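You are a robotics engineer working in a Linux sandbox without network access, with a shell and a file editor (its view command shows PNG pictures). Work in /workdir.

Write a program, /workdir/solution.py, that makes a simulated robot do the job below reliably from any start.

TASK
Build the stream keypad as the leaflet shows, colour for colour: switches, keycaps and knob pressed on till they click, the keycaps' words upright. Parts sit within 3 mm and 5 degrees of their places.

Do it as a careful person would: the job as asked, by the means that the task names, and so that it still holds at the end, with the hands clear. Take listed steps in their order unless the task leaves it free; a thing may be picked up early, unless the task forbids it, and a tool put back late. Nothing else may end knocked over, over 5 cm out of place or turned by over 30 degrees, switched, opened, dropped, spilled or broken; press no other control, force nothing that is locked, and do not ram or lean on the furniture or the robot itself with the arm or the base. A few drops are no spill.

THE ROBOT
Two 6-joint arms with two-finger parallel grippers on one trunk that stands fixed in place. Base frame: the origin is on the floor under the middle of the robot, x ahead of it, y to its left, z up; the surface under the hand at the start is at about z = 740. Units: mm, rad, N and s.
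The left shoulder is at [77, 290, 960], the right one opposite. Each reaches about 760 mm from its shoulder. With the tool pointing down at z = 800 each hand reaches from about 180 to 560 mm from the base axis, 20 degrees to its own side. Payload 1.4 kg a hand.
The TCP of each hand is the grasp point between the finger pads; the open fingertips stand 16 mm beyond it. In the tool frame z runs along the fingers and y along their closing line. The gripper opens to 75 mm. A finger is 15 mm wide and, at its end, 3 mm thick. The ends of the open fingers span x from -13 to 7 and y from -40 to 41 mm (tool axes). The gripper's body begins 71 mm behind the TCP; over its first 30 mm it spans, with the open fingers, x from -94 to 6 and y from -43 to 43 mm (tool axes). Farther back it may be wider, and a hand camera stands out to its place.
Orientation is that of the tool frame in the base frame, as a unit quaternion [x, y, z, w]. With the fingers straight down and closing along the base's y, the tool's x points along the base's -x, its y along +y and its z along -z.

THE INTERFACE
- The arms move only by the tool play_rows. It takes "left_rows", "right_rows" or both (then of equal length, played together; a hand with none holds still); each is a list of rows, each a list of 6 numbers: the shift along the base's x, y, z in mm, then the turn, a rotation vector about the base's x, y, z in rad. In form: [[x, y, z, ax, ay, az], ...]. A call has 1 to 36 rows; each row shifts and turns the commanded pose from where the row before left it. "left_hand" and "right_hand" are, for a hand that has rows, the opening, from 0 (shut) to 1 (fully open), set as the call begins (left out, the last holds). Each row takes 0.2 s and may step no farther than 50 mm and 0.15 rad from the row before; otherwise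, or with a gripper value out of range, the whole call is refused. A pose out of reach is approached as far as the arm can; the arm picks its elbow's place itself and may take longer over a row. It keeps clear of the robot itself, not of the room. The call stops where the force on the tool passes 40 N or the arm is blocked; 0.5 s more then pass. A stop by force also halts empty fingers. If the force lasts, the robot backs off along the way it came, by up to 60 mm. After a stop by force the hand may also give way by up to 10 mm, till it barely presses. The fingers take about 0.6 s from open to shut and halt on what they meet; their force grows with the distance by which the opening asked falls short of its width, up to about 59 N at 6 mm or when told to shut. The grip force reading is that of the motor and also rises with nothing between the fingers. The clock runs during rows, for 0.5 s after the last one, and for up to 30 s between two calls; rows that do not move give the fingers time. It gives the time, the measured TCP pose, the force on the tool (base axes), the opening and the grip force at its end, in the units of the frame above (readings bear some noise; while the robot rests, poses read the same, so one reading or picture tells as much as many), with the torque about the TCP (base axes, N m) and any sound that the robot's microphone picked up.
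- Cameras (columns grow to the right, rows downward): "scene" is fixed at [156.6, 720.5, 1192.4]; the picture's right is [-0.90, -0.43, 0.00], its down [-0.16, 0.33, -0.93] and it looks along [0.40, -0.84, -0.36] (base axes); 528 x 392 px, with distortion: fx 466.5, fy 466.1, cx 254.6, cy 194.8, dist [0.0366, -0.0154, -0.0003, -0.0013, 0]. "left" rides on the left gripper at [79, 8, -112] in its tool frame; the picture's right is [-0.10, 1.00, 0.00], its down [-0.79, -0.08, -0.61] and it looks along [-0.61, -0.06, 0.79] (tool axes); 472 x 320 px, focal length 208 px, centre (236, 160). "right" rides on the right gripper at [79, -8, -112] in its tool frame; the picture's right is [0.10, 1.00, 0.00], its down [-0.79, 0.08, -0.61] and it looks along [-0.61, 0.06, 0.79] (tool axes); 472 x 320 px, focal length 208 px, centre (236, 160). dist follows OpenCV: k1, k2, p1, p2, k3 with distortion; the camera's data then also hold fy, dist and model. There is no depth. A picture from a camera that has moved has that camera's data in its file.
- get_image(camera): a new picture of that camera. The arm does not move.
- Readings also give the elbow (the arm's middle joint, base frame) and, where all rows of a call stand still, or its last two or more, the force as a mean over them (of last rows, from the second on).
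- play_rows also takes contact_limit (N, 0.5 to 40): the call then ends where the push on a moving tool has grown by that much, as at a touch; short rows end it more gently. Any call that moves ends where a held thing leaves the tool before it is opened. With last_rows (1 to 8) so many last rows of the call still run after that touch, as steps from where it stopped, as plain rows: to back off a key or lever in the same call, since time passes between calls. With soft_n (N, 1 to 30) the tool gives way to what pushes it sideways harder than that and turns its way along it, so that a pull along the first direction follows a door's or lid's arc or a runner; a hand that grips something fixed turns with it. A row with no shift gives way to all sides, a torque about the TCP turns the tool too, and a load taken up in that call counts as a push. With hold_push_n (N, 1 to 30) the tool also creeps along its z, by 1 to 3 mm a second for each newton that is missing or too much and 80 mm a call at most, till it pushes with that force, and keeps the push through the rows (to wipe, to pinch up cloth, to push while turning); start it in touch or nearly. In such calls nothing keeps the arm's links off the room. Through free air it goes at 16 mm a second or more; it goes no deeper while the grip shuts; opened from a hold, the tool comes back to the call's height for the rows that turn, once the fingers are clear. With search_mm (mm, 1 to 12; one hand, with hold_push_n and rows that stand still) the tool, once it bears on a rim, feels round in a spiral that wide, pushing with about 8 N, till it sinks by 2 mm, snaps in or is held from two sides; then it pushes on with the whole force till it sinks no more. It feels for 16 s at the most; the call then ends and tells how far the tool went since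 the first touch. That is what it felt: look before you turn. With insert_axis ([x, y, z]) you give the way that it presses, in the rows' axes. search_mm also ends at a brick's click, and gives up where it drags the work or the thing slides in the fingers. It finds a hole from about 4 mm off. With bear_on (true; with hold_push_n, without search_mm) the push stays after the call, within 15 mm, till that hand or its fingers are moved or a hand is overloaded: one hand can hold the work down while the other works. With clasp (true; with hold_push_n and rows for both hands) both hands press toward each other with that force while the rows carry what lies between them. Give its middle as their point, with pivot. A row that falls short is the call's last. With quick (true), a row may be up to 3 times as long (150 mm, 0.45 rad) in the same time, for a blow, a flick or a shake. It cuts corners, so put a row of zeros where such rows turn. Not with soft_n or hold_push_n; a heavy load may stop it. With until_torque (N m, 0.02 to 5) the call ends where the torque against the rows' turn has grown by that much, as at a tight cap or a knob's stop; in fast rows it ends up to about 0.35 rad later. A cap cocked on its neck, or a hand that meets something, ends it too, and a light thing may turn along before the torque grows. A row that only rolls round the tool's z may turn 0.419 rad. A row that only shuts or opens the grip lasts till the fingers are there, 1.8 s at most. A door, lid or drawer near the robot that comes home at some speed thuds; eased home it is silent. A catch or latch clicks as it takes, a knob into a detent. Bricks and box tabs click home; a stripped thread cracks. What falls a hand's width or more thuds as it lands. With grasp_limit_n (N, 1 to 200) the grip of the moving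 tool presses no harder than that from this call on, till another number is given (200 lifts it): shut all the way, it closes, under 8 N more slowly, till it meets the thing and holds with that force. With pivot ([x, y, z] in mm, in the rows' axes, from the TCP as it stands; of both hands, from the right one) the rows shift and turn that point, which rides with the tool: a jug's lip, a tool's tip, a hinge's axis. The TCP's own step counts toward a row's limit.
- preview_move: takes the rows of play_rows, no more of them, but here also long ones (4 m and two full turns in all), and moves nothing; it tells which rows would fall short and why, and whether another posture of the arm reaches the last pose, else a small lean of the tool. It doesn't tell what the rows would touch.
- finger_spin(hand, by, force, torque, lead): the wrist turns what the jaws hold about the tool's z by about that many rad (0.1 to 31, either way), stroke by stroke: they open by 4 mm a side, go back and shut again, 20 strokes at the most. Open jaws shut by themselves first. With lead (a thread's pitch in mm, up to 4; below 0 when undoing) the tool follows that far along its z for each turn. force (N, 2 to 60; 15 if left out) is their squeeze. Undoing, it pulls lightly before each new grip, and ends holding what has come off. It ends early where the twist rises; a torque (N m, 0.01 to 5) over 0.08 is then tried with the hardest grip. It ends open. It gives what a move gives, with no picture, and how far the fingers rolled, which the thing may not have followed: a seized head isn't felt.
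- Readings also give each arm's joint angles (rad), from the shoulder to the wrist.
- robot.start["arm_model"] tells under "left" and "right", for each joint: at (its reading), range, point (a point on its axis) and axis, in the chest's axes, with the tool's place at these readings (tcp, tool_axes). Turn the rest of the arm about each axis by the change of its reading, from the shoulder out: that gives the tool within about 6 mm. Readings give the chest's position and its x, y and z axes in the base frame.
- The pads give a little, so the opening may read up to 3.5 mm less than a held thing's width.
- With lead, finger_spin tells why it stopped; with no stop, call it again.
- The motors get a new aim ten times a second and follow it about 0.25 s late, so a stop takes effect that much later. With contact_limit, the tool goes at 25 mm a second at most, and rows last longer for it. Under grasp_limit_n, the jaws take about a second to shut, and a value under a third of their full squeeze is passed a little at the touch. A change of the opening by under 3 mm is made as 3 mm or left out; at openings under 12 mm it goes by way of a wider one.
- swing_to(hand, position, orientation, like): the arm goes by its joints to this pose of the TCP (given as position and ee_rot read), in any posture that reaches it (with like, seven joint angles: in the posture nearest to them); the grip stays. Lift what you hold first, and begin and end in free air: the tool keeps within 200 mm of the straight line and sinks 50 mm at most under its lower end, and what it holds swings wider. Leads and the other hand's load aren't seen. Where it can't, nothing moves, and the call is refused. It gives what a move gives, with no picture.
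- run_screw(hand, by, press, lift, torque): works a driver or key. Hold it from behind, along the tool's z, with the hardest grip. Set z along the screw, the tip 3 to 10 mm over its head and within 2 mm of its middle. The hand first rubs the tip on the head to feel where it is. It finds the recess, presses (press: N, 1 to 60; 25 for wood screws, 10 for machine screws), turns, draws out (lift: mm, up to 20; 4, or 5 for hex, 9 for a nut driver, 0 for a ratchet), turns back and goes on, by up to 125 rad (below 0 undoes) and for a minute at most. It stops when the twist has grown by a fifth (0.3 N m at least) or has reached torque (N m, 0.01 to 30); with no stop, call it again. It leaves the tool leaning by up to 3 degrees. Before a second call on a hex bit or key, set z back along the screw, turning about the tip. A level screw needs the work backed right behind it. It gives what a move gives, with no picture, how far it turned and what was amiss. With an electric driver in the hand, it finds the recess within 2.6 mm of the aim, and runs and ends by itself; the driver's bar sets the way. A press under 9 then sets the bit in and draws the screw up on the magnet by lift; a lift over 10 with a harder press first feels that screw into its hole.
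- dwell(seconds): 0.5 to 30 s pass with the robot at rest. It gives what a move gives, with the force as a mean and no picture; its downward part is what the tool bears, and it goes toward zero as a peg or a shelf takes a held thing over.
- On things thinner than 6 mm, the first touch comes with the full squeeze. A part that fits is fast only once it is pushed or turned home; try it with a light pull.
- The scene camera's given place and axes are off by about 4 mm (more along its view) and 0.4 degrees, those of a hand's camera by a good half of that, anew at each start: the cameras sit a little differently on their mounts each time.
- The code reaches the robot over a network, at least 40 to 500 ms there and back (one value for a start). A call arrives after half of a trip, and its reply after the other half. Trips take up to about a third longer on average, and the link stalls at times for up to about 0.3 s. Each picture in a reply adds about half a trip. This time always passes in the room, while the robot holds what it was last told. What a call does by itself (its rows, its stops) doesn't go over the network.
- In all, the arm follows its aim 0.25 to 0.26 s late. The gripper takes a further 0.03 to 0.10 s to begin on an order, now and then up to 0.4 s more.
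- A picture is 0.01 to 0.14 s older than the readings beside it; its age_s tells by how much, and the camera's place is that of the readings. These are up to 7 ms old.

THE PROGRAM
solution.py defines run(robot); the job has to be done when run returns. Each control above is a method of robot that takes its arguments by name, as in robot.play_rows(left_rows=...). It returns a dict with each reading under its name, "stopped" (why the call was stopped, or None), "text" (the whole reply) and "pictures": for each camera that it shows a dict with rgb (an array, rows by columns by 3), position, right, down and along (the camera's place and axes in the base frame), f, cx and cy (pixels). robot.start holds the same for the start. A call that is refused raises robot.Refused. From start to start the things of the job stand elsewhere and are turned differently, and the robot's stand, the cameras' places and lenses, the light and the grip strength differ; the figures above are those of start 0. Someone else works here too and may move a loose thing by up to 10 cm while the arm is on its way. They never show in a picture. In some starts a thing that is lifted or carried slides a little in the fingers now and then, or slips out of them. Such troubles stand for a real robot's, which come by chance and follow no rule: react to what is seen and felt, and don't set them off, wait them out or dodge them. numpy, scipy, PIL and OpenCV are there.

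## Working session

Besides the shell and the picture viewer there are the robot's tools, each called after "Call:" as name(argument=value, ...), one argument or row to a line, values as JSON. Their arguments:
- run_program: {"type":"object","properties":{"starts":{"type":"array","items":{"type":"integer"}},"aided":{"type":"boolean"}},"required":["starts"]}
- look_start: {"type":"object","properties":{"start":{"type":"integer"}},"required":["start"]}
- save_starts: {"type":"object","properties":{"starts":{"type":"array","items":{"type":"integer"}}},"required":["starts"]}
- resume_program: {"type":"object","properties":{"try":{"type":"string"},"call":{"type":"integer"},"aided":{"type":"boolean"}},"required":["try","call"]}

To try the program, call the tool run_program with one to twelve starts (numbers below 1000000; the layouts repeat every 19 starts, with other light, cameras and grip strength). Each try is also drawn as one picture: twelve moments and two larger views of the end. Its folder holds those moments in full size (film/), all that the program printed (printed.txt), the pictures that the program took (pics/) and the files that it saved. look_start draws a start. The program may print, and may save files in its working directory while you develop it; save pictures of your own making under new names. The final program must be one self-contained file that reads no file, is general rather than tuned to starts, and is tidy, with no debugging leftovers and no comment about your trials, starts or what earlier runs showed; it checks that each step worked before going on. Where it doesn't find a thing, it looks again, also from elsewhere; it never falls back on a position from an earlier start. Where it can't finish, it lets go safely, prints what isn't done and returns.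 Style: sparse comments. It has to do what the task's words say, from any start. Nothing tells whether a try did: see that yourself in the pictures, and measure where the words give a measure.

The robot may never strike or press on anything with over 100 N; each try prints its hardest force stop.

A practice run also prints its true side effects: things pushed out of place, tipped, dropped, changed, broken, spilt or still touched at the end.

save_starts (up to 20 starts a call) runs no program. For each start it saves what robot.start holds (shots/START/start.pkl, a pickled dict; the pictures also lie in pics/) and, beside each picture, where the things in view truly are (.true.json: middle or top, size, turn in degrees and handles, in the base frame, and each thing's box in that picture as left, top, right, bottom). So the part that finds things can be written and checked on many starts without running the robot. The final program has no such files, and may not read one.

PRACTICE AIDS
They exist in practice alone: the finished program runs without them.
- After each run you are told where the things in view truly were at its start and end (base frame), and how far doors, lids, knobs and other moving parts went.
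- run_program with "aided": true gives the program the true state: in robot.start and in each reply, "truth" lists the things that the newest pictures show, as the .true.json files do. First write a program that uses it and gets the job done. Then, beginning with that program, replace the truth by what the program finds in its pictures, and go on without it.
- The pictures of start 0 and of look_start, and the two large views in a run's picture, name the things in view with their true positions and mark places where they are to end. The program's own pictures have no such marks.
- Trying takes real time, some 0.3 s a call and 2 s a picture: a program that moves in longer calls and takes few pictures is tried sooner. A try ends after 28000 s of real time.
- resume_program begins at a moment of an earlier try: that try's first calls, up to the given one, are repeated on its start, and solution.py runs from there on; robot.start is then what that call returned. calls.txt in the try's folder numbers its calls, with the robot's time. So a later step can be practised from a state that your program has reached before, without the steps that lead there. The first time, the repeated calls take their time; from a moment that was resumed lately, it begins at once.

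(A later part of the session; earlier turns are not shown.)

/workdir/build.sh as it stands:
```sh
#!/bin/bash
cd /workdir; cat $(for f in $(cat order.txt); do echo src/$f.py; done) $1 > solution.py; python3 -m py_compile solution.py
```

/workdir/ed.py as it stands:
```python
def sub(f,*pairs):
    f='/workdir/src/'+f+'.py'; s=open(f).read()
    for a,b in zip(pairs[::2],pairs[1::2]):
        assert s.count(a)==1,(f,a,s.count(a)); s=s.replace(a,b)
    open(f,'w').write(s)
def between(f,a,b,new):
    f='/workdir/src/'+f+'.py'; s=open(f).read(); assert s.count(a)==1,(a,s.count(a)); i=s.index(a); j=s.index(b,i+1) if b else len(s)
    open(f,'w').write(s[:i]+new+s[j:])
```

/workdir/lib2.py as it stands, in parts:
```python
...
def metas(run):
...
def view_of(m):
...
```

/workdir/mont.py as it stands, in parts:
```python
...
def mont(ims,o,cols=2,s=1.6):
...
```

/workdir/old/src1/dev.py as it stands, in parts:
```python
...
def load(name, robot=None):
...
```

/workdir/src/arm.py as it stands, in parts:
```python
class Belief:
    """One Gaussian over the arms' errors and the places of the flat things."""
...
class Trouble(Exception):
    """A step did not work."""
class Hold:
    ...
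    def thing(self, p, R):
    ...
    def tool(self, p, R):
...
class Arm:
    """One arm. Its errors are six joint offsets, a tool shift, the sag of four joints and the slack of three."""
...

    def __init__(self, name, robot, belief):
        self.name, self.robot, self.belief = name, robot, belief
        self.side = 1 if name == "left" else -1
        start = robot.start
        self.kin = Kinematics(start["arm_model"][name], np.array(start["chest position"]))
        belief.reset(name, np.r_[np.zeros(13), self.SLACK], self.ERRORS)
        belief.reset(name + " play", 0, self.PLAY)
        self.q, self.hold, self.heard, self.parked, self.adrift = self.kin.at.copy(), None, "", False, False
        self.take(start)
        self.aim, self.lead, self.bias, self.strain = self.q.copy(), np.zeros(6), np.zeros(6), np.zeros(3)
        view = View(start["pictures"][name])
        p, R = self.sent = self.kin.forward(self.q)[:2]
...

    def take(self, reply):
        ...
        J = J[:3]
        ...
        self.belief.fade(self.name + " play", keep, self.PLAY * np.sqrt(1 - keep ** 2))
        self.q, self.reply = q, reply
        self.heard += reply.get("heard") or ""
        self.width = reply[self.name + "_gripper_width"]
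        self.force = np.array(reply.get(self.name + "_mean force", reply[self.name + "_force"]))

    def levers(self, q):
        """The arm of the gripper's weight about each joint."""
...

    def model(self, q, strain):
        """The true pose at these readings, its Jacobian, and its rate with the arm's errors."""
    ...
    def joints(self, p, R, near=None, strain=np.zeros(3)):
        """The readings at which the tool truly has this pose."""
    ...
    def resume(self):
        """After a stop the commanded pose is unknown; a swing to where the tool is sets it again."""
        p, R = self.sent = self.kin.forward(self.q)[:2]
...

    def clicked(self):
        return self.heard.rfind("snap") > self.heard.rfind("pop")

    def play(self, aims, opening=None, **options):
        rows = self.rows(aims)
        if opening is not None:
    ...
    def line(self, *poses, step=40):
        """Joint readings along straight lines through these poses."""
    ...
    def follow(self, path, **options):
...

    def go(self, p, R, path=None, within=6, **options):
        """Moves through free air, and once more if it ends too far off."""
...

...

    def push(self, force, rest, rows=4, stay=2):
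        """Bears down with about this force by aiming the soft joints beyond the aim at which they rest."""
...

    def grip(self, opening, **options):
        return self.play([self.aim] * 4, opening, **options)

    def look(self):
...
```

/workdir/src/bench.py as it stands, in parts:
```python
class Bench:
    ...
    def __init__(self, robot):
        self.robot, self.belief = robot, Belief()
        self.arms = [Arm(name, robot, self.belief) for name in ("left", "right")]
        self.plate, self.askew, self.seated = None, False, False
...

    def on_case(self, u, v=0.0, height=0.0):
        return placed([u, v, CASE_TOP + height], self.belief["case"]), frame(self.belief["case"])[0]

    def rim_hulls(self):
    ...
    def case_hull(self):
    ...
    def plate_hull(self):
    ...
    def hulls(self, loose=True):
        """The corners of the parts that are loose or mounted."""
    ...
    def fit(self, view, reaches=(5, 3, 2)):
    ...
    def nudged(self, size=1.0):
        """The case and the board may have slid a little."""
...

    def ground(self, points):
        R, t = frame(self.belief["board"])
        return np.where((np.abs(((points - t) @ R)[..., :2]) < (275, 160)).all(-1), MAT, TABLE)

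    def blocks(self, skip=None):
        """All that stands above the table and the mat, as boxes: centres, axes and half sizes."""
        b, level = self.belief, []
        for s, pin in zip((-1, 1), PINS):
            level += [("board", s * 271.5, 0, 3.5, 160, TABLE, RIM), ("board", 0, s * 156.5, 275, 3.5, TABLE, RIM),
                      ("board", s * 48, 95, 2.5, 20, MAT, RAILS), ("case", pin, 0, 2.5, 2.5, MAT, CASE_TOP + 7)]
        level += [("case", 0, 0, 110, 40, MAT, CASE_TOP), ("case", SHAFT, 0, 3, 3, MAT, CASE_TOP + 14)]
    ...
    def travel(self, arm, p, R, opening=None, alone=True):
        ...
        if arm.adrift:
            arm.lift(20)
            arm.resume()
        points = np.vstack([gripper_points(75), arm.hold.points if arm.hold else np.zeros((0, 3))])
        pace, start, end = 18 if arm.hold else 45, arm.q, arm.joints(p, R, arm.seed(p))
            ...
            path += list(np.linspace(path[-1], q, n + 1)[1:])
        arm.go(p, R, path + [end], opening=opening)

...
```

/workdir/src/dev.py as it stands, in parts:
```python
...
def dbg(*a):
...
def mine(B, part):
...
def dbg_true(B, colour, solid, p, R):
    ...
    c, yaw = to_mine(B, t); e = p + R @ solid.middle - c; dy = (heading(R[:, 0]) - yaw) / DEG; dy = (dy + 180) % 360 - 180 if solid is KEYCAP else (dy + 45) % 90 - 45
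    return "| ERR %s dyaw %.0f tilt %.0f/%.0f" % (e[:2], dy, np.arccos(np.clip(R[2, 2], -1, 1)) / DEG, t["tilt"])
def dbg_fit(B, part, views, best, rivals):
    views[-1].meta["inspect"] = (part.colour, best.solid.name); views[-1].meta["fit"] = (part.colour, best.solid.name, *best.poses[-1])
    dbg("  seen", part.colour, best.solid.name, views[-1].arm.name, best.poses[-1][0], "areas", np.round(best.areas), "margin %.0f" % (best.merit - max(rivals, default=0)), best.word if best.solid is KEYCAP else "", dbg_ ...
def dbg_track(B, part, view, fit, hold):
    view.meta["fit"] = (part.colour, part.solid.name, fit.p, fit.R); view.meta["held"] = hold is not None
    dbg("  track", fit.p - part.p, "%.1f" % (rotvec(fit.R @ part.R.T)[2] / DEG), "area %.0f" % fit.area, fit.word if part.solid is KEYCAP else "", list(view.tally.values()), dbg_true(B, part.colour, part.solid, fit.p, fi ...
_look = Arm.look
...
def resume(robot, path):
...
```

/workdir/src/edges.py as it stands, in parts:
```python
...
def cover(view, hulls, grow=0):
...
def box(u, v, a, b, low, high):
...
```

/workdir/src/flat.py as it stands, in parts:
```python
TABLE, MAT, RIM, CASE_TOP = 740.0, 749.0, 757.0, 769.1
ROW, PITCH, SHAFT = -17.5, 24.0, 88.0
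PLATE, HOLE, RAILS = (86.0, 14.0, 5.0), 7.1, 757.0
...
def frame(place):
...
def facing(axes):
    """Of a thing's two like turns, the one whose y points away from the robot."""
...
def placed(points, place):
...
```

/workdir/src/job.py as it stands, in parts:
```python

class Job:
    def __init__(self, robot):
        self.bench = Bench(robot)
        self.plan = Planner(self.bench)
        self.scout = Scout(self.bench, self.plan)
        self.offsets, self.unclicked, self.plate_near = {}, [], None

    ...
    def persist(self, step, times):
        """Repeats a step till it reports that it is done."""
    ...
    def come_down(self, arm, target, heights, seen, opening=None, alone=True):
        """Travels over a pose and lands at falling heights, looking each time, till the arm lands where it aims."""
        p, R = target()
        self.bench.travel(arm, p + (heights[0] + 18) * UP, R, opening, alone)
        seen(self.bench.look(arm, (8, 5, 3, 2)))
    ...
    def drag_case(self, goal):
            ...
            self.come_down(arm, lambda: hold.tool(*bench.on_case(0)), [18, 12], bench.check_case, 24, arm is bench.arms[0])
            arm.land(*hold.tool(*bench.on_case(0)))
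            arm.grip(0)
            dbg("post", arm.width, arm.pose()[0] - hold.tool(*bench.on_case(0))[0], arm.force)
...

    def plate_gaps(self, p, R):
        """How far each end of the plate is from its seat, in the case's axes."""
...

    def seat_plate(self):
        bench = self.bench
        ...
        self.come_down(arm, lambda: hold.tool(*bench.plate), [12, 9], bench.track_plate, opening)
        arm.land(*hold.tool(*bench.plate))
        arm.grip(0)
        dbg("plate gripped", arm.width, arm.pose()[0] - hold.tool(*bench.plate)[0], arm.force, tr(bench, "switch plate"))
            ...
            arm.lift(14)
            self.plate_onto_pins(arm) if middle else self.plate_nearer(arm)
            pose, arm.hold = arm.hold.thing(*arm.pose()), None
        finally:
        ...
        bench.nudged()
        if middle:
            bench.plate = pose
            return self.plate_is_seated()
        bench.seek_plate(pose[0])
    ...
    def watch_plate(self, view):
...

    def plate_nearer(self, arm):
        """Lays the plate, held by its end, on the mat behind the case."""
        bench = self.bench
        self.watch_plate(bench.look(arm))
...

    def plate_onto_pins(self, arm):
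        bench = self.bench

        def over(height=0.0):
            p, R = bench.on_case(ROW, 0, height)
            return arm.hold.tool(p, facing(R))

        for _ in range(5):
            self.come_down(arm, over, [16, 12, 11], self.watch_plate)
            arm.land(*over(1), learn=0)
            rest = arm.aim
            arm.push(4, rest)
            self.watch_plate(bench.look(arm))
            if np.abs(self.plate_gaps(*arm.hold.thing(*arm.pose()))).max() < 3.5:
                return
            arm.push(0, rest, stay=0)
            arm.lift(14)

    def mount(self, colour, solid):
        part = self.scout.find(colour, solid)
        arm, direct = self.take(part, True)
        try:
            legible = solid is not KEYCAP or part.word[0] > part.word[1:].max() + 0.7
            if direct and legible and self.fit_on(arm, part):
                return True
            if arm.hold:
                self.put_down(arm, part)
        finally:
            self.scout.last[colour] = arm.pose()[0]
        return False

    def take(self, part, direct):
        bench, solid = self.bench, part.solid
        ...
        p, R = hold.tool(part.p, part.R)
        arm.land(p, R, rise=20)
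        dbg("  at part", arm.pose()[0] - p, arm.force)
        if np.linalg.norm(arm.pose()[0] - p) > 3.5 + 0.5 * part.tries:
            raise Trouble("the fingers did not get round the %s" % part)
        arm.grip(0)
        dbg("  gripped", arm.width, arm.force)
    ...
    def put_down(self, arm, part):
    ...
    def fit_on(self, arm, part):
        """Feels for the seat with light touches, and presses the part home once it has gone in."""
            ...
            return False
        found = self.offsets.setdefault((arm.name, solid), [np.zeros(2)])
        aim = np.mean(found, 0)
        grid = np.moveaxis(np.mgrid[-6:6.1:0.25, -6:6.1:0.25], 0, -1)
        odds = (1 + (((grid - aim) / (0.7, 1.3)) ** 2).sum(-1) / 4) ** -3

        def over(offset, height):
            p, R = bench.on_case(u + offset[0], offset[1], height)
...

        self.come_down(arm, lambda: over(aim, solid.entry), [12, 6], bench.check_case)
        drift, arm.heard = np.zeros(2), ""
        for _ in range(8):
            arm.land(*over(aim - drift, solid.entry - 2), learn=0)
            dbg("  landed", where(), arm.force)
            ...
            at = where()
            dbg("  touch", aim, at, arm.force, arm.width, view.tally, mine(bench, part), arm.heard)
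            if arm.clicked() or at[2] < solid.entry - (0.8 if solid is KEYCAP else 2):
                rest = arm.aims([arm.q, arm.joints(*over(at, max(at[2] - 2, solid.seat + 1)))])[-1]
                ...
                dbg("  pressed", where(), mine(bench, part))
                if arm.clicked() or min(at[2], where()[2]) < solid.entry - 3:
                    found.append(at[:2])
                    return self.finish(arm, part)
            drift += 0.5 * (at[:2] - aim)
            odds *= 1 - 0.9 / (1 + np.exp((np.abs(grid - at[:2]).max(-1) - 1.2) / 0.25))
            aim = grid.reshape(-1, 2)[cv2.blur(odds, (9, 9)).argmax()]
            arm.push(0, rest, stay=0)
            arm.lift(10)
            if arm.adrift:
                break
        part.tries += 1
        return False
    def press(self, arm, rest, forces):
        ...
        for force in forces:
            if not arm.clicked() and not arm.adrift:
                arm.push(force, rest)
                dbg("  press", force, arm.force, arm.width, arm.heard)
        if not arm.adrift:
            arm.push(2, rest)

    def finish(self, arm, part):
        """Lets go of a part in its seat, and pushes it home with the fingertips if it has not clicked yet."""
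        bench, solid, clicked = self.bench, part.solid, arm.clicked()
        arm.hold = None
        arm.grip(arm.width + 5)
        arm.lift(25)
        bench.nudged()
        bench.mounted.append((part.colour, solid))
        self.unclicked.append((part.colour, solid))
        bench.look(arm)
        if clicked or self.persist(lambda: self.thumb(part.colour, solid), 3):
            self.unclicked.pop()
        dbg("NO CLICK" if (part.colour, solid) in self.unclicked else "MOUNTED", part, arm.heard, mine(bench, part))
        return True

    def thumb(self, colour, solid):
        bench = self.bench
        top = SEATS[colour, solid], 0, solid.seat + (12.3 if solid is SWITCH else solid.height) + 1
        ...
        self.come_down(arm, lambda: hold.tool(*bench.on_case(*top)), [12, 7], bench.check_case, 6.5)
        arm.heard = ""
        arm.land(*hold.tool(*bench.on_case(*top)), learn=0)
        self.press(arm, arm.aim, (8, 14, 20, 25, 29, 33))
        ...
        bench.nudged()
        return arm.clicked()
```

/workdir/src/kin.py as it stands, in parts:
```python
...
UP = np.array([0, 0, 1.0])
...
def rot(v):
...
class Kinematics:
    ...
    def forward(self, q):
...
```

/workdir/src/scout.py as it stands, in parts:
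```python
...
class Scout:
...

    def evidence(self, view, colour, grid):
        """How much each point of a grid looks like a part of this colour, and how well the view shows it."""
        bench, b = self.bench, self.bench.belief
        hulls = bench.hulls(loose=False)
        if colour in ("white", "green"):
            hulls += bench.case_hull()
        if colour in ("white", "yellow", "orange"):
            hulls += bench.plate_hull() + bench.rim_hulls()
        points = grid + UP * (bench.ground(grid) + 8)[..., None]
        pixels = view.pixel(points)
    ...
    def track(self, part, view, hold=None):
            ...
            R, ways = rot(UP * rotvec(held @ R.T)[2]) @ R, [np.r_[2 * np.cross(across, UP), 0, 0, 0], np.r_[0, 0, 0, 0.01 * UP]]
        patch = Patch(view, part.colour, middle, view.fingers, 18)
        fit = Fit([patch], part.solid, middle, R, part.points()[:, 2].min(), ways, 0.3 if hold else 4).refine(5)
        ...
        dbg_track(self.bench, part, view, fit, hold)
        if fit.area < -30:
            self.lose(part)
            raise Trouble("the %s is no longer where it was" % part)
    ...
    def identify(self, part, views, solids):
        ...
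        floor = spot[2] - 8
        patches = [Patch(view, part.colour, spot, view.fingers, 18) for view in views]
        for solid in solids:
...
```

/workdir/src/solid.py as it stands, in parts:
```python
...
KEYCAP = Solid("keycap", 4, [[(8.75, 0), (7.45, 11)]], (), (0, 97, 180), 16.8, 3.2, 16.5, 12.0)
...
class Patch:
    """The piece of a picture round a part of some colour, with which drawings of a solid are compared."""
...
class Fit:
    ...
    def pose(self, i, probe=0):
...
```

```bash
cd /workdir && python3 - <<'E'
from ed import *
between('arm','    def go(self','    def push(self','''    def go(self, path, **options):
        """Moves through free air, and lands on the path's end if it is too far off."""
        p, R = self.model(path[-1], np.zeros(3))[:2]
        if not self.follow(path, **options) or (np.linalg.norm(self.pose()[0] - p) > 12 and not self.land(p, R)):
            raise Trouble("the %s arm was stopped on its way" % self.name)
        if np.linalg.norm(self.pose()[0] - p) > 25:
            self.adrift = True
            raise Trouble("the %s arm does not get to %s" % (self.name, np.round(p)))

    def lift(self, rise, step=5, **options):
        p, R = self.pose()
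        self.follow(self.line((p + rise * UP, R), step=step), **options)
        if self.adrift and rise >= 20:
            self.resume()

    def land(self, p, R, learn=0.6):
        """Comes down to a pose with each joint turning in the same way each time, so that what it misses by can be
        taken off next time."""
        q = self.joints(p, R, strain=-np.ones(3) * 0.008)
        rate, shoulder, elbow = self.kin.forward(q)[2][2], np.array([0, -1, 0, 1, 0, 0]), np.array([0, 0, -0.035, 0.035, 0, 0])
        top = np.minimum(q + elbow + shoulder * (32 - rate @ elbow) / (rate @ shoulder), self.kin.hi)
        side = np.array([0.01, 0, 0, 0, 0.012, 0.02])
        down = [q + (top - q) * k for k in (1, 0.98, 0.75, 0.5, 0.25, 0)]
        done = self.follow([self.q, (self.q + top) / 2, top, top + side, top + side, top + side / 3] + down)
        self.bias = np.clip(self.bias + learn * (not self.adrift) * (q - self.q), -0.03, 0.03)
        return done

    def reach(self, p, R, within):
        """Lands on a pose beside or round a thing, and again if it is a little off."""
        for k in range(3):
            self.land(p, R, 0.4)
            miss = np.linalg.norm(self.pose()[0] - p)
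            dbg("  at part", self.pose()[0] - p, self.force)
            if self.adrift or miss > 7 or np.linalg.norm(self.force) > 10:
                break
            if miss < within + 0.7 * k:
                return
        raise Trouble("the fingers do not get to their place")

''')
sub('arm','''        return self.play([self.aim] * 4, opening, **options)
''','''        self.play([self.aim] * 4, opening)
        self.adrift |= opening > 0
''','def grip(self, opening, **options):','def grip(self, opening):',
'"""After a stop the commanded pose is unknown; a swing to where the tool is sets it again."""','"""After a stop or a release the commanded pose is unknown; a swing to where the tool is sets it again."""')
sub('bench','''            arm.lift(20)
            arm.resume()
''','''            arm.lift(20)
''','arm.go(p, R, path + [end], opening=opening)','arm.go(path + [end], opening=opening)')
sub('scout','        if fit.area < -30:\n','        if not hold and (fit.gain[0] < 130 or (fit.area < -120 and fit.word[0] < 0.8)):\n')
sub('dev','"area %.0f" % fit.area,','"area %.0f gain %.0f" % (fit.area, fit.gain[0]),','"areas", np.round(best.areas),','"areas", np.round(best.areas), "gains", np.round(best.gain),')
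sub('job','''        arm.land(p, R, rise=20)
        dbg("  at part", arm.pose()[0] - p, arm.force)
        if np.linalg.norm(arm.pose()[0] - p) > 3.5 + 0.5 * part.tries:
            raise Trouble("the fingers did not get round the %s" % part)
''','''        arm.reach(p, R, 2.2)
''','            arm.land(*hold.tool(*bench.on_case(0)))\n','            arm.reach(*hold.tool(*bench.on_case(0)), 2.5)\n',
'        arm.land(*hold.tool(*bench.plate))\n','        arm.reach(*hold.tool(*bench.plate), 2)\n',
'(heights[0] + 18)','(heights[0] + 25)')
E
grep -n "plate\|TROUBLE\|hover\|STOP" runs/042_start2/out.txt | awk -F: '$1<140' | sed -n 28,90p | cut -c1-220
```

```text
94:131   plate 0.74 [-0.2  0.3 -0. ] [-0.   0.   0.1] {'board': (105, 97), 'case': (0, 0)}
95:131   hover 9 [-1.3 -0.1 -2. ] [-2.2  0.6  2. ]
96:133   plate 0.79 [ 0.2 -0.6 -0. ] [ 0.   0.  -0.6] {'board': (97, 91), 'case': (0, 0)}
97:133   hover 9 [ 2.6 -0.9  7.2] [ 1.6 -0.4  1. ]
98:135 plate gripped 18.0 [-0.7  0.8 -1.5] [-3.5  0.4  2.9] [([717.0, 80.0, 759.0], -90.0, 0)]
99:136   plate 0.74 [-0.4  1.  -0. ] [ 0. -0. -0.] {'board': (103, 85), 'case': (0, 0)}
100:138   held plate [  5.  -76.3  13.6] 0.77 gaps [ -1.6 188.3  -6.5  -1.7 187.4  -7.5] [([710.0, 82.0, 765.0], -90.0, 2)]
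101:140   held plate [  4.3 -76.2  13.2] 0.33 gaps [-43.4  74.8 -14.9 -43.4  73.1 -16.2] [([596.0, 122.0, 756.0], -90.0, 3)]
103:145 find plate 0.66 [595.3 121.  749. ] [  0.    0.  -89.5] False [([595.0, 123.0, 751.0], -90.0, 0)]
104:145 plate grip left cost 0.5 True lean 26
105:147   plate 0.76 [-0.7  0.8  0. ] [ 0.  -0.  -0.3] {'board': (262, 242), 'case': (124, 76)}
106:149   plate 0.65 [-0.2  0.1 -0. ] [ 0.  -0.  -0.1] {'board': (247, 222), 'case': (129, 72)}
107:149   hover 12 [ 2.5 -0.9  3.3] [-0.3 -0.4  1.7]
108:151   plate 0.67 [ 0. -0. -0.] [ 0.  -0.  -0.1] {'board': (241, 216), 'case': (136, 71)}
109:151   hover 9 [ 0.6 -0.   1.9] [-0.5 -1.3  1.6]
110:153   plate 0.67 [ 0.1  0.1 -0. ] [ 0.   0.  -0.2] {'board': (238, 212), 'case': (141, 72)}
111:153   hover 9 [-0.1 -0.9 -1.1] [-0.7 -0.7  2.5]
112:155 plate gripped 8.8 [ 0.3  0.9 -0.2] [-4.   1.3  3.7] [([595.0, 124.0, 751.0], -90.0, 0)]
113:156   plate 0.57 [ 0.1  1.1 -0. ] [ 0.   0.  -0.1] {'board': (239, 196), 'case': (138, 78)}
114:160   held plate [ 3.5 -0.1 16.5] 0.46 gaps [-1.6 -3.1 27.6 -1.7 -3.4 26.2] [([519.0, 80.0, 799.0], -89.0, 1)]
115:162   held plate [ 2.7 -0.  16.8] 0.52 gaps [-2.2  1.8 17.3 -2.3 -1.1 15.7] [([522.0, 81.0, 788.0], -89.0, 1)]
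116:162   hover 16 [-0.   2.2  0.4] [-0.2 -0.1  0.6]
117:164   held plate [ 2.4 -0.1 17.2] 0.55 gaps [-1.9  0.3 11.2 -1.9  0.6 11.4] [([522.0, 81.0, 783.0], -88.0, 2)]
118:164   hover 12 [ 0.8  1.9 -0.6] [0.2 0.1 0.5]
119:166   held plate [ 2.2 -0.1 17.3] 0.56 gaps [ 0.3 -0.3 11.1  0.3 -0.5 11. ] [([520.0, 78.0, 783.0], -88.0, 1)]
120:166   hover 11 [-0.3 -0.3  0. ] [-0.8 -0.2  0. ]
121:169   held plate [ 2.6 -0.1 17.2] 0.46 gaps [ 0.2 -0.5  8.1  0.   0.3 -0. ] [([521.0, 79.0, 776.0], -88.0, 3)]
122:173   held plate [ 1.9 -0.1 17.3] 0.52 gaps [ 0.1  0.4 30.8  0.1 -2.1 32.2] [([520.0, 79.0, 803.0], -88.0, 1)]
123:175   held plate [ 1.8  0.  17.6] 0.55 gaps [-1.1  0.1 15.  -1.1 -0.5 14.7] [([520.0, 80.0, 787.0], -87.0, 1)]
124:175   hover 16 [-0.3  1.  -1.2] [-0.1 -1.  -0.7]
125:177   held plate [ 2.1 -0.1 17.6] 0.59 gaps [ 0.1 -0.3 11.9  0.1  1.3 12.3] [([521.0, 79.0, 784.0], -87.0, 2)]
126:177   hover 12 [ 0.2 -0.1  0. ] [-0.1 -0.6  0.8]
127:179   held plate [ 2.  -0.  17.5] 0.55 gaps [-0.2 -0.6 11.  -0.2  0.1 11. ] [([520.0, 79.0, 783.0], -87.0, 3)]
128:179   hover 11 [0.2 0.2 0.1] [-0.6 -0.7  0. ]
129:182   held plate [ 2.5  0.  17.4] 0.49 gaps [-0.4 -0.   7.9 -0.4  0.5  6.7] [([521.0, 79.0, 779.0], -88.0, 1)]
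130:186   held plate [ 2.  -0.2 17.4] 0.54 gaps [-0.5 -0.3 32.3 -0.5 -2.1 32.9] [([519.0, 79.0, 804.0], -88.0, 0)]
131:188   held plate [ 2.3  0.1 17.4] 0.50 gaps [-0.4  0.3 15.6 -0.4 -0.6 15.8] [([521.0, 79.0, 787.0], -88.0, 1)]
132:188   hover 16 [-0.4  0.5 -0.4] [-0.5 -0.6 -0.3]
133:190   held plate [ 2.   0.1 17.5] 0.52 gaps [-0.1 -0.7 10.5 -0.1 -0.7 11. ] [([520.0, 79.0, 783.0], -88.0, 2)]
134:190   hover 12 [-0.2  0.2 -1.1] [-1.7  0.2  0.4]
135:192   held plate [ 2.1  0.  17.5] 0.59 gaps [-0.3 -0.6 11.4 -0.3 -0.6 11.3] [([520.0, 79.0, 783.0], -88.0, 1)]
136:192   hover 11 [-0.9  0.3  0.2] [-0.4 -0.5  0.3]
137:194   held plate [ 2.3  0.1 17.5] 0.54 gaps [-0.5 -0.3 11.4 -0.5  0.5 11.9] [([521.0, 79.0, 783.0], -88.0, 1)]
138:194   hover 11 [-0.1  0.5  0.6] [-0.6 -0.1  0.3]
139:197   held plate [ 3.2  0.  17. ] 0.49 gaps [ 0.5 -1.2  7.8  0.4  0.9  6.3] [([522.0, 78.0, 779.0], -88.0, 2)]
```

```bash
cd /workdir && sed -n 140,185p runs/042_start2/out.txt | cut -c1-200; grep -n "held plate\|plate gaps" runs/042_start{4,0,12}/out.txt | cut -c9-190; python3 - <<'E'
from lib2 import *
M=metas('042_start2')
ims=[]
for n in (169,182,197,179):
    v=view_of(M[n]); ims.append(cv2.resize(v.rgb[70:220,40:440,::-1],None,fx=2,fy=2,interpolation=cv2.INTER_CUBIC))
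mont(ims,'v/a.png',2,1)
E
```

```text
201   held plate [ 2.4 -0.  17. ] 0.51 gaps [-0.6  1.3 33.3 -0.7 -2.  33.3] [([521.0, 79.0, 805.0], -89.0, 0)]
203   held plate [ 2.5  0.1 17.2] 0.54 gaps [ 0.7  0.8 16.9  0.7  0.5 17.1] [([522.0, 78.0, 789.0], -88.0, 1)]
203   hover 16 [ 0.4 -0.6  0.9] [-0.4  0.2  0.2]
205   held plate [ 2.2  0.  17.4] 0.54 gaps [-0.1  1.1 12.3 -0.1  0.7 12.1] [([522.0, 79.0, 784.0], -88.0, 2)]
205   hover 12 [0.7 0.1 0.1] [-0.5  0.5  1.8]
207   held plate [ 2.2  0.  17.4] 0.54 gaps [-0.  -0.3 11.  -0.   0.4 11.3] [([521.0, 79.0, 783.0], -88.0, 2)]
207   hover 11 [0.4 0.1 0.3] [ 0.2 -0.9  1.1]
210   held plate [ 3.   0.1 17.3] 0.47 gaps [ 0.3 -1.4  8.   0.1  0.4 -0. ] [([521.0, 78.0, 776.0], -88.0, 3)]
214   held plate [ 2.5 -0.  17.3] 0.53 gaps [-1.8 -1.4 30.  -1.8 -3.  32. ] [([519.0, 81.0, 803.0], -89.0, 1)]
216   held plate [ 2.8  0.2 17.3] 0.51 gaps [ 0.2 -0.7 15.3  0.2 -0.3 15.8] [([521.0, 78.0, 787.0], -88.0, 1)]
216   hover 16 [-0.6 -0.2 -0.5] [-0.4 -0.7  0.8]
218   held plate [ 2.6  0.2 17.3] 0.56 gaps [-0.6 -0.2 11.5 -0.6 -0.5 11.5] [([521.0, 79.0, 783.0], -88.0, 2)]
218   hover 12 [-0.3  0.6 -0.5] [ 1.1 -1.3 -0.3]
220   held plate [ 2.5  0.1 17.5] 0.60 gaps [ 0.1  0.4 11.2  0.1  0.1 11.6] [([521.0, 79.0, 783.0], -88.0, 2)]
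220   hover 11 [ 0.1 -0.   0.4] [ 0.1 -0.4  0.4]
223   held plate [ 3.6  0.1 17.1] 0.51 gaps [-0.5 -2.1  8.  -0.5  1.3  6.6] [([522.0, 79.0, 779.0], -88.0, 2)]
229   plate 0.06 [-0.  -1.3 -1.4] [-0.8 -0.5  0.3] {'board': (336, 322), 'case': (123, 70)}
229 TROUBLE the plate is no longer where it was ['    bench.track_plate(bench.overview(bench.on_case(ROW)[0]))', '    raise Trouble("the plate is no longer where it was")']
233 find plate 0.58 [513.1  80.4 775.1] [  0.   -0.  -89.3] False [([513.0, 81.0, 776.0], -89.0, 21)]
235   plate 0.65 [ 0.1 -0.2 -1.5] [-0.1 -7.1 -0.1] {'board': (337, 325), 'case': (80, 64)}
235 plate gaps [-2.6 -9.   4.2 -2.6 -9.3  4.7] [([513.0, 81.0, 776.0], -89.0, 21)] [([523.0, 62.0, 766.0], -89.0, 0)]
235 plate grip left cost 0.5 True lean 26
238   plate 0.67 [ 0.5 -0.5  0.3] [  0.4 -12.6   0.8] {'board': (360, 309), 'case': (82, 68)}
240   plate 0.39 [ 0.3  0.1 -0. ] [-0.  -2.8 -0.4] {'board': (214, 160), 'case': (47, 32)}
240   hover 12 [ 3.9 -1.4  4.9] [-0.2 -0.2  2.3]
242   plate 0.43 [ 0.1 -0.2  0.5] [-0.3 -0.6 -0. ] {'board': (59, 46), 'case': (43, 34)}
242   hover 9 [ 1.5 -0.6  1.6] [ 0.2 -1.1  2.4]
244   plate 0.41 [-0.2 -0.1 -0.1] [ 0.1  0.6 -0.1] {'board': (56, 46), 'case': (42, 35)}
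244   hover 9 [0.4 0.1 0.1] [-1.1 -0.5  2. ]
246 plate gripped 8.8 [ 0.2  0.2 -0.2] [-0.7 -0.5  2.6] [([513.0, 81.0, 776.0], -89.0, 21)]
247   plate 0.39 [0.8 0.4 0.2] [-0.3  0.   0.1] {'board': (41, 36), 'case': (36, 26)}
251   held plate [ 2.1 -0.  16.3] 0.44 gaps [-0.5 -1.1 31.  -0.5 -4.1 29.8] [([520.0, 79.0, 802.0], -90.0, 2)]
253   held plate [ 2.2 -0.  16.5] 0.48 gaps [-1.6 -1.6 13.1 -1.6 -2.3 12.9] [([520.0, 80.0, 785.0], -89.0, 1)]
253   hover 16 [-2.   1.6 -3. ] [-2.2  0.5  0.2]
255   held plate [ 2.2  0.  16.5] 0.48 gaps [-0.   0.9 14.3 -0.   0.3 14.2] [([523.0, 79.0, 786.0], -89.0, 1)]
255   hover 12 [0.6 0.  2.2] [-0.1 -1.4 -0.6]
257   held plate [ 2.1 -0.  16.6] 0.48 gaps [ 0.3  0.4 11.9  0.3  0.  12.5] [([522.0, 78.0, 784.0], -89.0, 1)]
257   hover 11 [ 0.1 -0.2  1.2] [-0.8 -0.6  1.3]
259   held plate [ 1.8 -0.  16.8] 0.52 gaps [ 0.1  0.5 10.9  0.1 -0.4 10.9] [([522.0, 78.0, 783.0], -89.0, 1)]
259   hover 11 [ 0.1 -0.1 -0.1] [ 0.5 -1.1  1.1]
262   held plate [ 2.2 -0.2 16.6] 0.52 gaps [0.3 0.4 0.4 0.3 0.9 0.3] [([523.0, 78.0, 772.0], -89.0, 1)]
266   plate 0.79 [-1.3 -0.8  0.2] [1.1 2.3 1. ] {'board': (337, 327), 'case': (84, 67)}
266 plate gaps [ 1.1 -2.5  2.2  1.   0.5 -1. ] [([523.0, 78.0, 771.0], -89.0, 0)] [([523.0, 62.0, 766.0], -89.0, 0)]
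266 CKPT plate 266 cpu 42
271   seen red switch right [ 594.5 -167.8  749. ] areas [235.] margin 102  | ERR [-0.7  0.4] dyaw 1 tilt 0/0
273   seen red switch right [ 595.3 -168.4  749. ] areas [231. 267.] margin 92  | ERR [ 0.1 -0.3] dyaw -0 tilt 0/0
_start4/out.txt:45:79   held plate [ 4.1  0.1 15.4] 0.81 gaps [-2.6  0.4 29.7 -2.6 -1.8 27.6] [([431.0, 15.0, 800.0], -91.0, 1)]
_start4/out.txt:46:81   held plate [ 4.   0.1 15.5] 0.81 gaps [-2.5 -1.3 15.1 -2.5 -0.7 13.8] [([431.0, 15.0, 786.0], -90.0, 1)]
_start4/out.txt:48:83   held plate [ 4.   0.  15.5] 0.81 gaps [ 0.5  0.7 14.2  0.5  0.9 13.4] [([432.0, 12.0, 786.0], -90.0, 1)]
_start4/out.txt:50:85   held plate [ 4.1  0.1 15.5] 0.81 gaps [ 0.1 -0.  10.9  0.1 -0.9 11.2] [([431.0, 13.0, 783.0], -90.0, 0)]
_start4/out.txt:52:88   held plate [ 4.   0.  15.5] 0.82 gaps [-0.2  1.   1.7 -0.2  0.7  0.8] [([432.0, 13.0, 773.0], -91.0, 1)]
_start4/out.txt:54:92 plate gaps [ 0.8 -1.5  1.6  0.8  1.2 -1.7] [([432.0, 13.0, 771.0], -91.0, 0)] [([432.0, -4.0, 766.0], -91.0, 0)]
_start0/out.txt:85:152   held plate [11.3 76.4 14.6] 0.73 gaps [ 24.6 185.   -8.1  24.6 181.6  -5.9] [([710.0, -23.0, 765.0], -90.0, 2)]
_start0/out.txt:86:154   held plate [10.4 76.4 14. ] 0.39 gaps [ 62.9  75.7 -15.7  62.8  72.9 -13.4] [([602.0, -64.0, 757.0], -91.0, 1)]
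_start0/out.txt:97:174   held plate [ 2.8  0.1 17.1] 0.65 gaps [-1.9  6.  37.8 -1.9  6.  36.6] [([531.0, -1.0, 809.0], -89.0, 1)]
_start0/out.txt:98:176   held plate [ 2.8  0.  17.2] 0.68 gaps [ 1.8  0.2 18.7  1.8  0.8 19. ] [([525.0, -4.0, 791.0], -89.0, 1)]
_start0/out.txt:100:178   held plate [ 2.7  0.  17.2] 0.70 gaps [ 0.6  1.5 13.4  0.6  1.4 13.3] [([526.0, -3.0, 785.0], -89.0, 1)]
_start0/out.txt:102:180   held plate [ 2.8 -0.  17.2] 0.71 gaps [ 0.7 -0.1 12.1  0.7 -0.  11.8] [([525.0, -3.0, 784.0], -89.0, 1)]
_start0/out.txt:104:182   held plate [ 2.7  0.  17.2] 0.70 gaps [-0.5 -0.  11.1 -0.5  0.1 11.6] [([525.0, -2.0, 783.0], -89.0, 1)]
_start0/out.txt:106:185   held plate [ 2.9  0.  17. ] 0.67 gaps [ 0.  -0.2 -0.2  0.   0.4 -0.4] [([525.0, -3.0, 771.0], -89.0, 0)]
_start0/out.txt:108:189 plate gaps [ 0.1 -0.3 -0.4  0.1 -0.  -0.8] [([525.0, -3.0, 771.0], -89.0, 0)] [([526.0, -19.0, 766.0], -89.0, 0)]
_start12/out.txt:54:79   held plate [  4.6 -75.9  20. ] 0.70 gaps [-26.1 185.6  -4.1 -26.3 177.9  -4. ] [([709.0, 34.0, 768.0], -95.0, 2)]
_start12/out.txt:55:81   held plate [  3.9 -75.2  19.8] 0.47 gaps [-64.2  80.  -15.9 -64.7  67.9 -15.2] [([604.0, 74.0, 755.0], -95.0, 3)]
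_start12/out.txt:70:102   held plate [ 3.  -0.1 17.3] 0.82 gaps [ 0.3  2.4 32.   0.3  1.2 31.8] [([529.0, 13.0, 804.0], -92.0, 0)]
_start12/out.txt:71:104   held plate [ 3.1 -0.1 17.5] 0.82 gaps [-3.   1.3 17.2 -3.   1.3 15.9] [([528.0, 16.0, 789.0], -91.0, 1)]
_start12/out.txt:73:106   held plate [ 3.  -0.  17.7] 0.82 gaps [-1.1 -0.6 12.6 -1.1 -0.3 12.7] [([526.0, 14.0, 785.0], -91.0, 1)]
_start12/out.txt:75:108   held plate [ 2.8 -0.1 17.8] 0.82 gaps [-0.5  0.1 10.9 -0.5  0.1 10.3] [([526.0, 14.0, 783.0], -92.0, 2)]
_start12/out.txt:77:111   held plate [ 3.1 -0.1 17.3] 0.82 gaps [-0.1  0.8 -0.5 -0.1  0.5 -0.3] [([527.0, 13.0, 772.0], -92.0, 0)]
_start12/out.txt:79:115 plate gaps [ 1.  -1.9  1.5  1.   0.5 -1.1] [([527.0, 13.0, 771.0], -92.0, 0)] [([527.0, -4.0, 766.0], -91.0, 0)]
```

View /workdir/v/a.png

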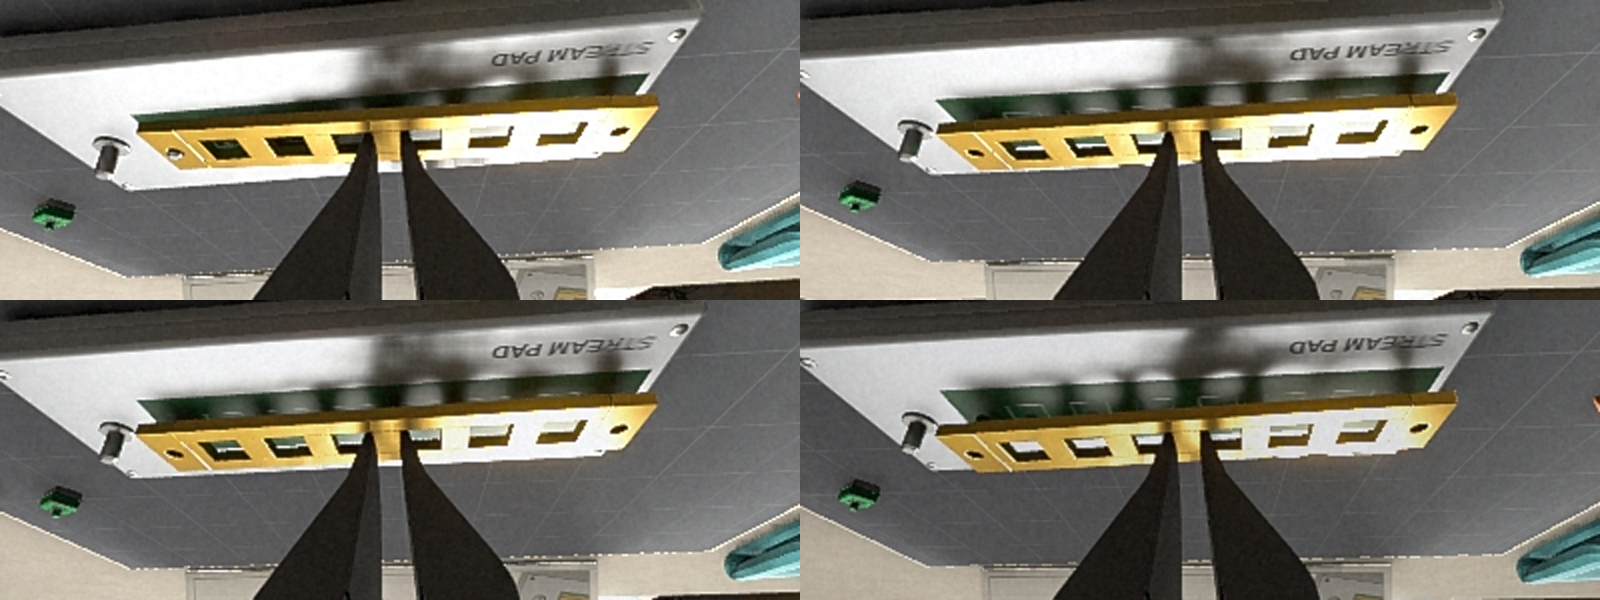

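```bash
cd /workdir && python3 - <<'E'
from ed import *
sub('job','''

class Job:
''','''

class Search:
    """Where a seat may truly lie, as an offset from where it is seen. Each touch that misses it tells a little."""
    GRID = np.moveaxis(np.mgrid[-6:6.1:0.25, -6:6.1:0.25], 0, -1)

    def __init__(self, likely=np.zeros(2)):
        self.best, self.aim = likely, likely
        self.odds = (1 + (((self.GRID - likely) / (0.7, 1.3)) ** 2).sum(-1) / 4) ** -3

    def touched(self, at, fits=False):
        inside = 1 / (1 + np.exp((np.abs(self.GRID - at).max(-1) - 1.2) / 0.25))
        self.odds *= 0.1 + 0.9 * (inside if fits else 1 - inside)
        drift = self.best - self.aim + 0.5 * np.clip(at - self.best, -2, 2)
        self.best = self.GRID.reshape(-1, 2)[cv2.blur(self.odds, (9, 9)).argmax()]
        self.aim = self.best - drift


class Job:
''')
between('job','    def plate_gaps(self','    def seat_plate(','''    def plate_seat(self):
        seat, axes = self.bench.on_case(ROW)
        return seat, facing(axes)

    def plate_gaps(self, p, R):
        """How far each end of the plate is from its seat."""
        seat, axes = self.plate_seat()
        return np.array([(p - seat + (facing(R) - axes)[:, 0] * u) @ axes for u in (-78, 78)])

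''')
sub('job','''            self.plate_onto_pins(arm) if middle else self.plate_nearer(arm)
''','''            pinned = middle and self.plate_onto_pins(arm)
            if not pinned:
                self.plate_behind_case(arm)
''','''        if middle:
            bench.plate = pose
''','''        if pinned:
            bench.plate = pose
''','''    def plate_nearer(self, arm):
        """Lays the plate, held by its end, on the mat behind the case."""
''','''    def plate_behind_case(self, arm):
        """Lays the plate on the mat, where it is in easy reach."""
''')
between('job','    def plate_onto_pins(self','    def mount(','''    def plate_onto_pins(self, arm):
        """Lowers the plate, each time a little elsewhere, till both its ends go down over their pins."""
        ends = Search(), Search()

        def over(height=0.0):
            (seat, axes), (a, b) = self.plate_seat(), (end.aim for end in ends)
            return arm.hold.tool(seat + axes @ [*(a + b) / 2, height], axes @ rot(UP * (b - a)[1] / 156))

        self.come_down(arm, over, [16, 12], self.watch_plate)
        for _ in range(14):
            arm.land(*over(1), learn=0)
            rest = arm.aim
            arm.push(4, rest)
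            self.bench.nudged(0.3)
            self.watch_plate(self.bench.look(arm))
            gaps = self.plate_gaps(*arm.hold.thing(*arm.pose()))
            if np.abs(gaps).max() < 3.5:
                return True
            for end, (u, v, height) in zip(ends, gaps):
                end.touched(np.array([u, v]), height < 3.5)
            arm.push(0, rest, stay=0)
            arm.lift(20)
        return False

''')
between('job','        found = self.offsets.setdefault','        def over(offset','''        found = self.offsets.setdefault((arm.name, solid), [np.zeros(2)])
        search = Search(np.mean(found, 0))

''')
sub('job','''        self.come_down(arm, lambda: over(aim, solid.entry), [12, 6], bench.check_case)
        drift, arm.heard = np.zeros(2), ""
''','''        self.come_down(arm, lambda: over(search.aim, solid.entry), [12, 6], bench.check_case)
        bench.sounds.clear()
''','over(aim - drift, solid.entry - 2)','over(search.aim, solid.entry - 2)',
'dbg("  touch", aim, at, arm.force, arm.width, view.tally, mine(bench, part), arm.heard)','dbg("  touch", search.best, at, arm.force, arm.width, view.tally, mine(bench, part), bench.sounds)',
'if arm.clicked() or at[2]','if bench.clicked() or at[2]','if arm.clicked() or min(','if bench.clicked() or min(',
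'''            drift += 0.5 * (at[:2] - aim)
            odds *= 1 - 0.9 / (1 + np.exp((np.abs(grid - at[:2]).max(-1) - 1.2) / 0.25))
            aim = grid.reshape(-1, 2)[cv2.blur(odds, (9, 9)).argmax()]
''','''            search.touched(at[:2])
''','''            arm.lift(10)
            if arm.adrift:
                break
''','''            arm.lift(20)
''','if not arm.clicked() and not arm.adrift:','if not self.bench.clicked() and not arm.adrift:','arm.width, arm.heard)\n        if not arm.adrift','arm.width, self.bench.sounds)\n        if not arm.adrift',
'''        arm.heard = ""
        arm.land(*hold''','''        arm.land(*hold''','''        return arm.clicked()''','''        return bench.clicked()''',
'self.offsets, self.unclicked, self.plate_near = {}, [], None','self.offsets, self.plate_near = {}, None',
'''        try:
            legible = solid is not KEYCAP or part.word[0] > part.word[1:].max() + 0.7
            if direct and legible and self.fit_on(arm, part):
                return True
            if arm.hold:
                self.put_down(arm, part)
        finally:
            self.scout.last[colour] = arm.pose()[0]
        return False
''','''        try:
            legible = solid is not KEYCAP or part.word[0] > part.word[1:].max() + 0.7
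            if direct and legible and self.fit_on(arm, part):
                return self.finish(arm, part)
            self.put_down(arm, part)
        finally:
            self.scout.last[colour] = arm.pose()[0]
        return False
''','''                    found.append(at[:2])
                    return self.finish(arm, part)
''','''                    found.append(at[:2])
                    return True
''')
between('job','    def finish(self','    def thumb(','''    def finish(self, arm, part):
        """Lets go of a part in its seat, and pushes it home with the fingertips if it has not clicked yet."""
        bench = self.bench
        arm.hold = None
        bench.mounted.append((part.colour, part.solid))
        try:
            arm.grip(arm.width + 5)
            arm.lift(25)
            bench.nudged()
            bench.clicked() or self.persist(lambda: self.thumb(part.colour, part.solid), 3)
        finally:
            if not bench.clicked():
                bench.mounted.pop()
        dbg("MOUNTED" if bench.clicked() else "NO CLICK", part, bench.sounds, mine(bench, part))
        return bench.clicked()

''')
sub('arm','def __init__(self, name, robot, belief):\n        self.name, self.robot, self.belief = name, robot, belief','def __init__(self, name, robot, belief, sounds):\n        self.name, self.robot, self.belief, self.sounds = name, robot, belief, sounds',
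'self.q, self.hold, self.heard, self.parked, self.adrift = self.kin.at.copy(), None, "", False, False','self.q, self.hold, self.parked, self.adrift = self.kin.at.copy(), None, False, False',
'''        self.q, self.reply = q, reply
        self.heard += reply.get("heard") or ""
''','''        self.q, self.reply = q, reply
        self.listen(reply)
''','''        self.heard += reply.get("heard") or ""
        self.belief.fade''','''        self.listen(reply)
        self.belief.fade''','''    def clicked(self):
        return self.heard.rfind("snap") > self.heard.rfind("pop")

''','','''    def levers(self''','''    def listen(self, reply):
        if reply.get("heard"):
            self.sounds.append(reply["heard"])

    def levers(self''')
sub('bench','''        self.robot, self.belief = robot, Belief()
        self.arms = [Arm(name, robot, self.belief) for''','''        self.robot, self.belief, self.sounds = robot, Belief(), []
        self.arms = [Arm(name, robot, self.belief, self.sounds) for''','''    def on_case(self''','''    def clicked(self):
        heard = " ".join(self.sounds)
        return heard.rfind("snap") > heard.rfind("pop")

    def on_case(self''')
between('bench','    def ground(self','    def blocks(','''    def ground(self, points):
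        """The height of what lies under these points: the table, the mat, the case or its plate."""
        def within(name, u, halves):
            R, t = frame(self.belief[name])
            return (np.abs(((points - t) @ R)[..., :2] - (u, 0)) < halves).all(-1)

        return np.select([within("case", ROW, PLATE[:2]) & self.seated, within("case", 0, (109, 39)), within("board", 0, (275, 160))],
                         [CASE_TOP + PLATE[2], CASE_TOP, MAT], TABLE)

''')
E
grep -n "ground(" src/*.py | grep -v "def ground" | cut -c1-170; python3 - <<'E'
import pickle,glob,collections
C=collections.Counter()
for d in glob.glob('/workdir/runs/04[0-2]*/log.pkl')+glob.glob('/workdir/runs/03[0-9]*/log.pkl'):
    L=pickle.load(open(d,'rb')); L=L['log'] if isinstance(L,dict) else L
    for e in L:
        r=e[2]
        if r.get('heard'): C[str(r['heard'])]+=1
        if r.get('stopped'): C['STOP '+r['stopped'][:60]]+=1
print(C)
E
```

```text
src/job.py:71:                arm.lift(-(points[:, 2] - self.bench.ground(points)).min(), contact_limit=8)
src/plan.py:14:        low = (points[:, 2] - self.bench.ground(points)).min()
src/plan.py:53:            spot[2] = self.bench.ground(spot)
src/scout.py:28:        points = grid + UP * (bench.ground(grid) + 8)[..., None]
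src/scout.py:73:                bench.loose.append(Part(colour, spot + UP * bench.ground(spot)))
src/scout.py:153:        return spot + UP * (self.bench.ground(spot) + 8)
Counter({'snap': 52, 'STOP stopped in row 6 (right hand): the arm was blocked; the comm': 3, 'STOP stopped in row 4 (left hand): the arm was blocked (hand on s': 3, 'pop': 2, 'STOP stopped in row 6 (left hand): the arm was blocked (hand on s': 2, 'STOP stopped in row 16 (left hand): the force on the tool passed ': 1, 'STOP stopped in row 10 (left hand): the force on the tool passed ': 1, 'STOP stopped in row 13 (left hand): the force on the tool passed ': 1, 'STOP stopped in row 11 (left hand): the force on the tool passed ': 1, 'STOP stopped in row 15 (left hand): the force on the tool passed ': 1, 'STOP stopped in row 9 (left hand): the force on the tool passed i': 1, 'STOP stopped in row 12 (left hand): the force on the tool passed ': 1, 'thud': 1, 'STOP stopped in row 16 (right hand): the held thing left the tool': 1, 'STOP stopped in row 1 (left hand): the held thing left the tool; ': 1, 'STOP stopped in row 1 (right hand): the force on the tool passed ': 1, 'STOP stopped in row 17 (left hand): the arm was blocked (hand on ': 1, 'STOP stopped in row 8 (left hand): the arm was blocked (hand on s': 1, 'STOP stopped in row 4 (left hand): the arm was blocked; the comma': 1, 'snap, snap': 1})
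```

```bash
cd /workdir && python3 - <<'E'
from ed import *
sub('scout','''        hulls = bench.hulls(loose=False)
        if colour in ("white", "green"):
            hulls += bench.case_hull()
        if colour in ("white", "yellow", "orange"):
            hulls += bench.plate_hull() + bench.rim_hulls()
''','''        hulls = bench.hulls(loose=False) + self.lookalikes(colour)
        if colour in ("white", "yellow", "orange"):
            hulls += bench.rim_hulls()
        if colour == "white":
            hulls += bench.case_hull() + bench.plate_hull()
''','''    def evidence(self''','''    def lookalikes(self, colour):
        """The corners of what has this colour but is no loose part: the plate, the circuit board, a mounted part."""
        bench = self.bench
        out = [points for (other, _), points in zip(bench.mounted, bench.hulls(loose=False)) if other == colour]
        if colour == "green":
            out.append(placed(box(ROW, 0, 87.5, 17.5, CASE_TOP, CASE_TOP + 1), bench.belief["case"]))
        return out + bench.plate_hull() * (colour in ("yellow", "orange"))

    def patch(self, view, colour, middle):
        return Patch(view, colour, middle, view.fingers | cover(view, self.lookalikes(colour), 1), 18)

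    def evidence(self''','patch = Patch(view, part.colour, middle, view.fingers, 18)','patch = self.patch(view, part.colour, middle)','[Patch(view, part.colour, spot, view.fingers, 18) for view in views]','[self.patch(view, part.colour, spot) for view in views]')
sub('dev','(e[:2], dy,','(e, dy,')
E
cat m1.py; ./build.sh m1.py
```

```text
def main(robot):
    Job(robot).build()
```

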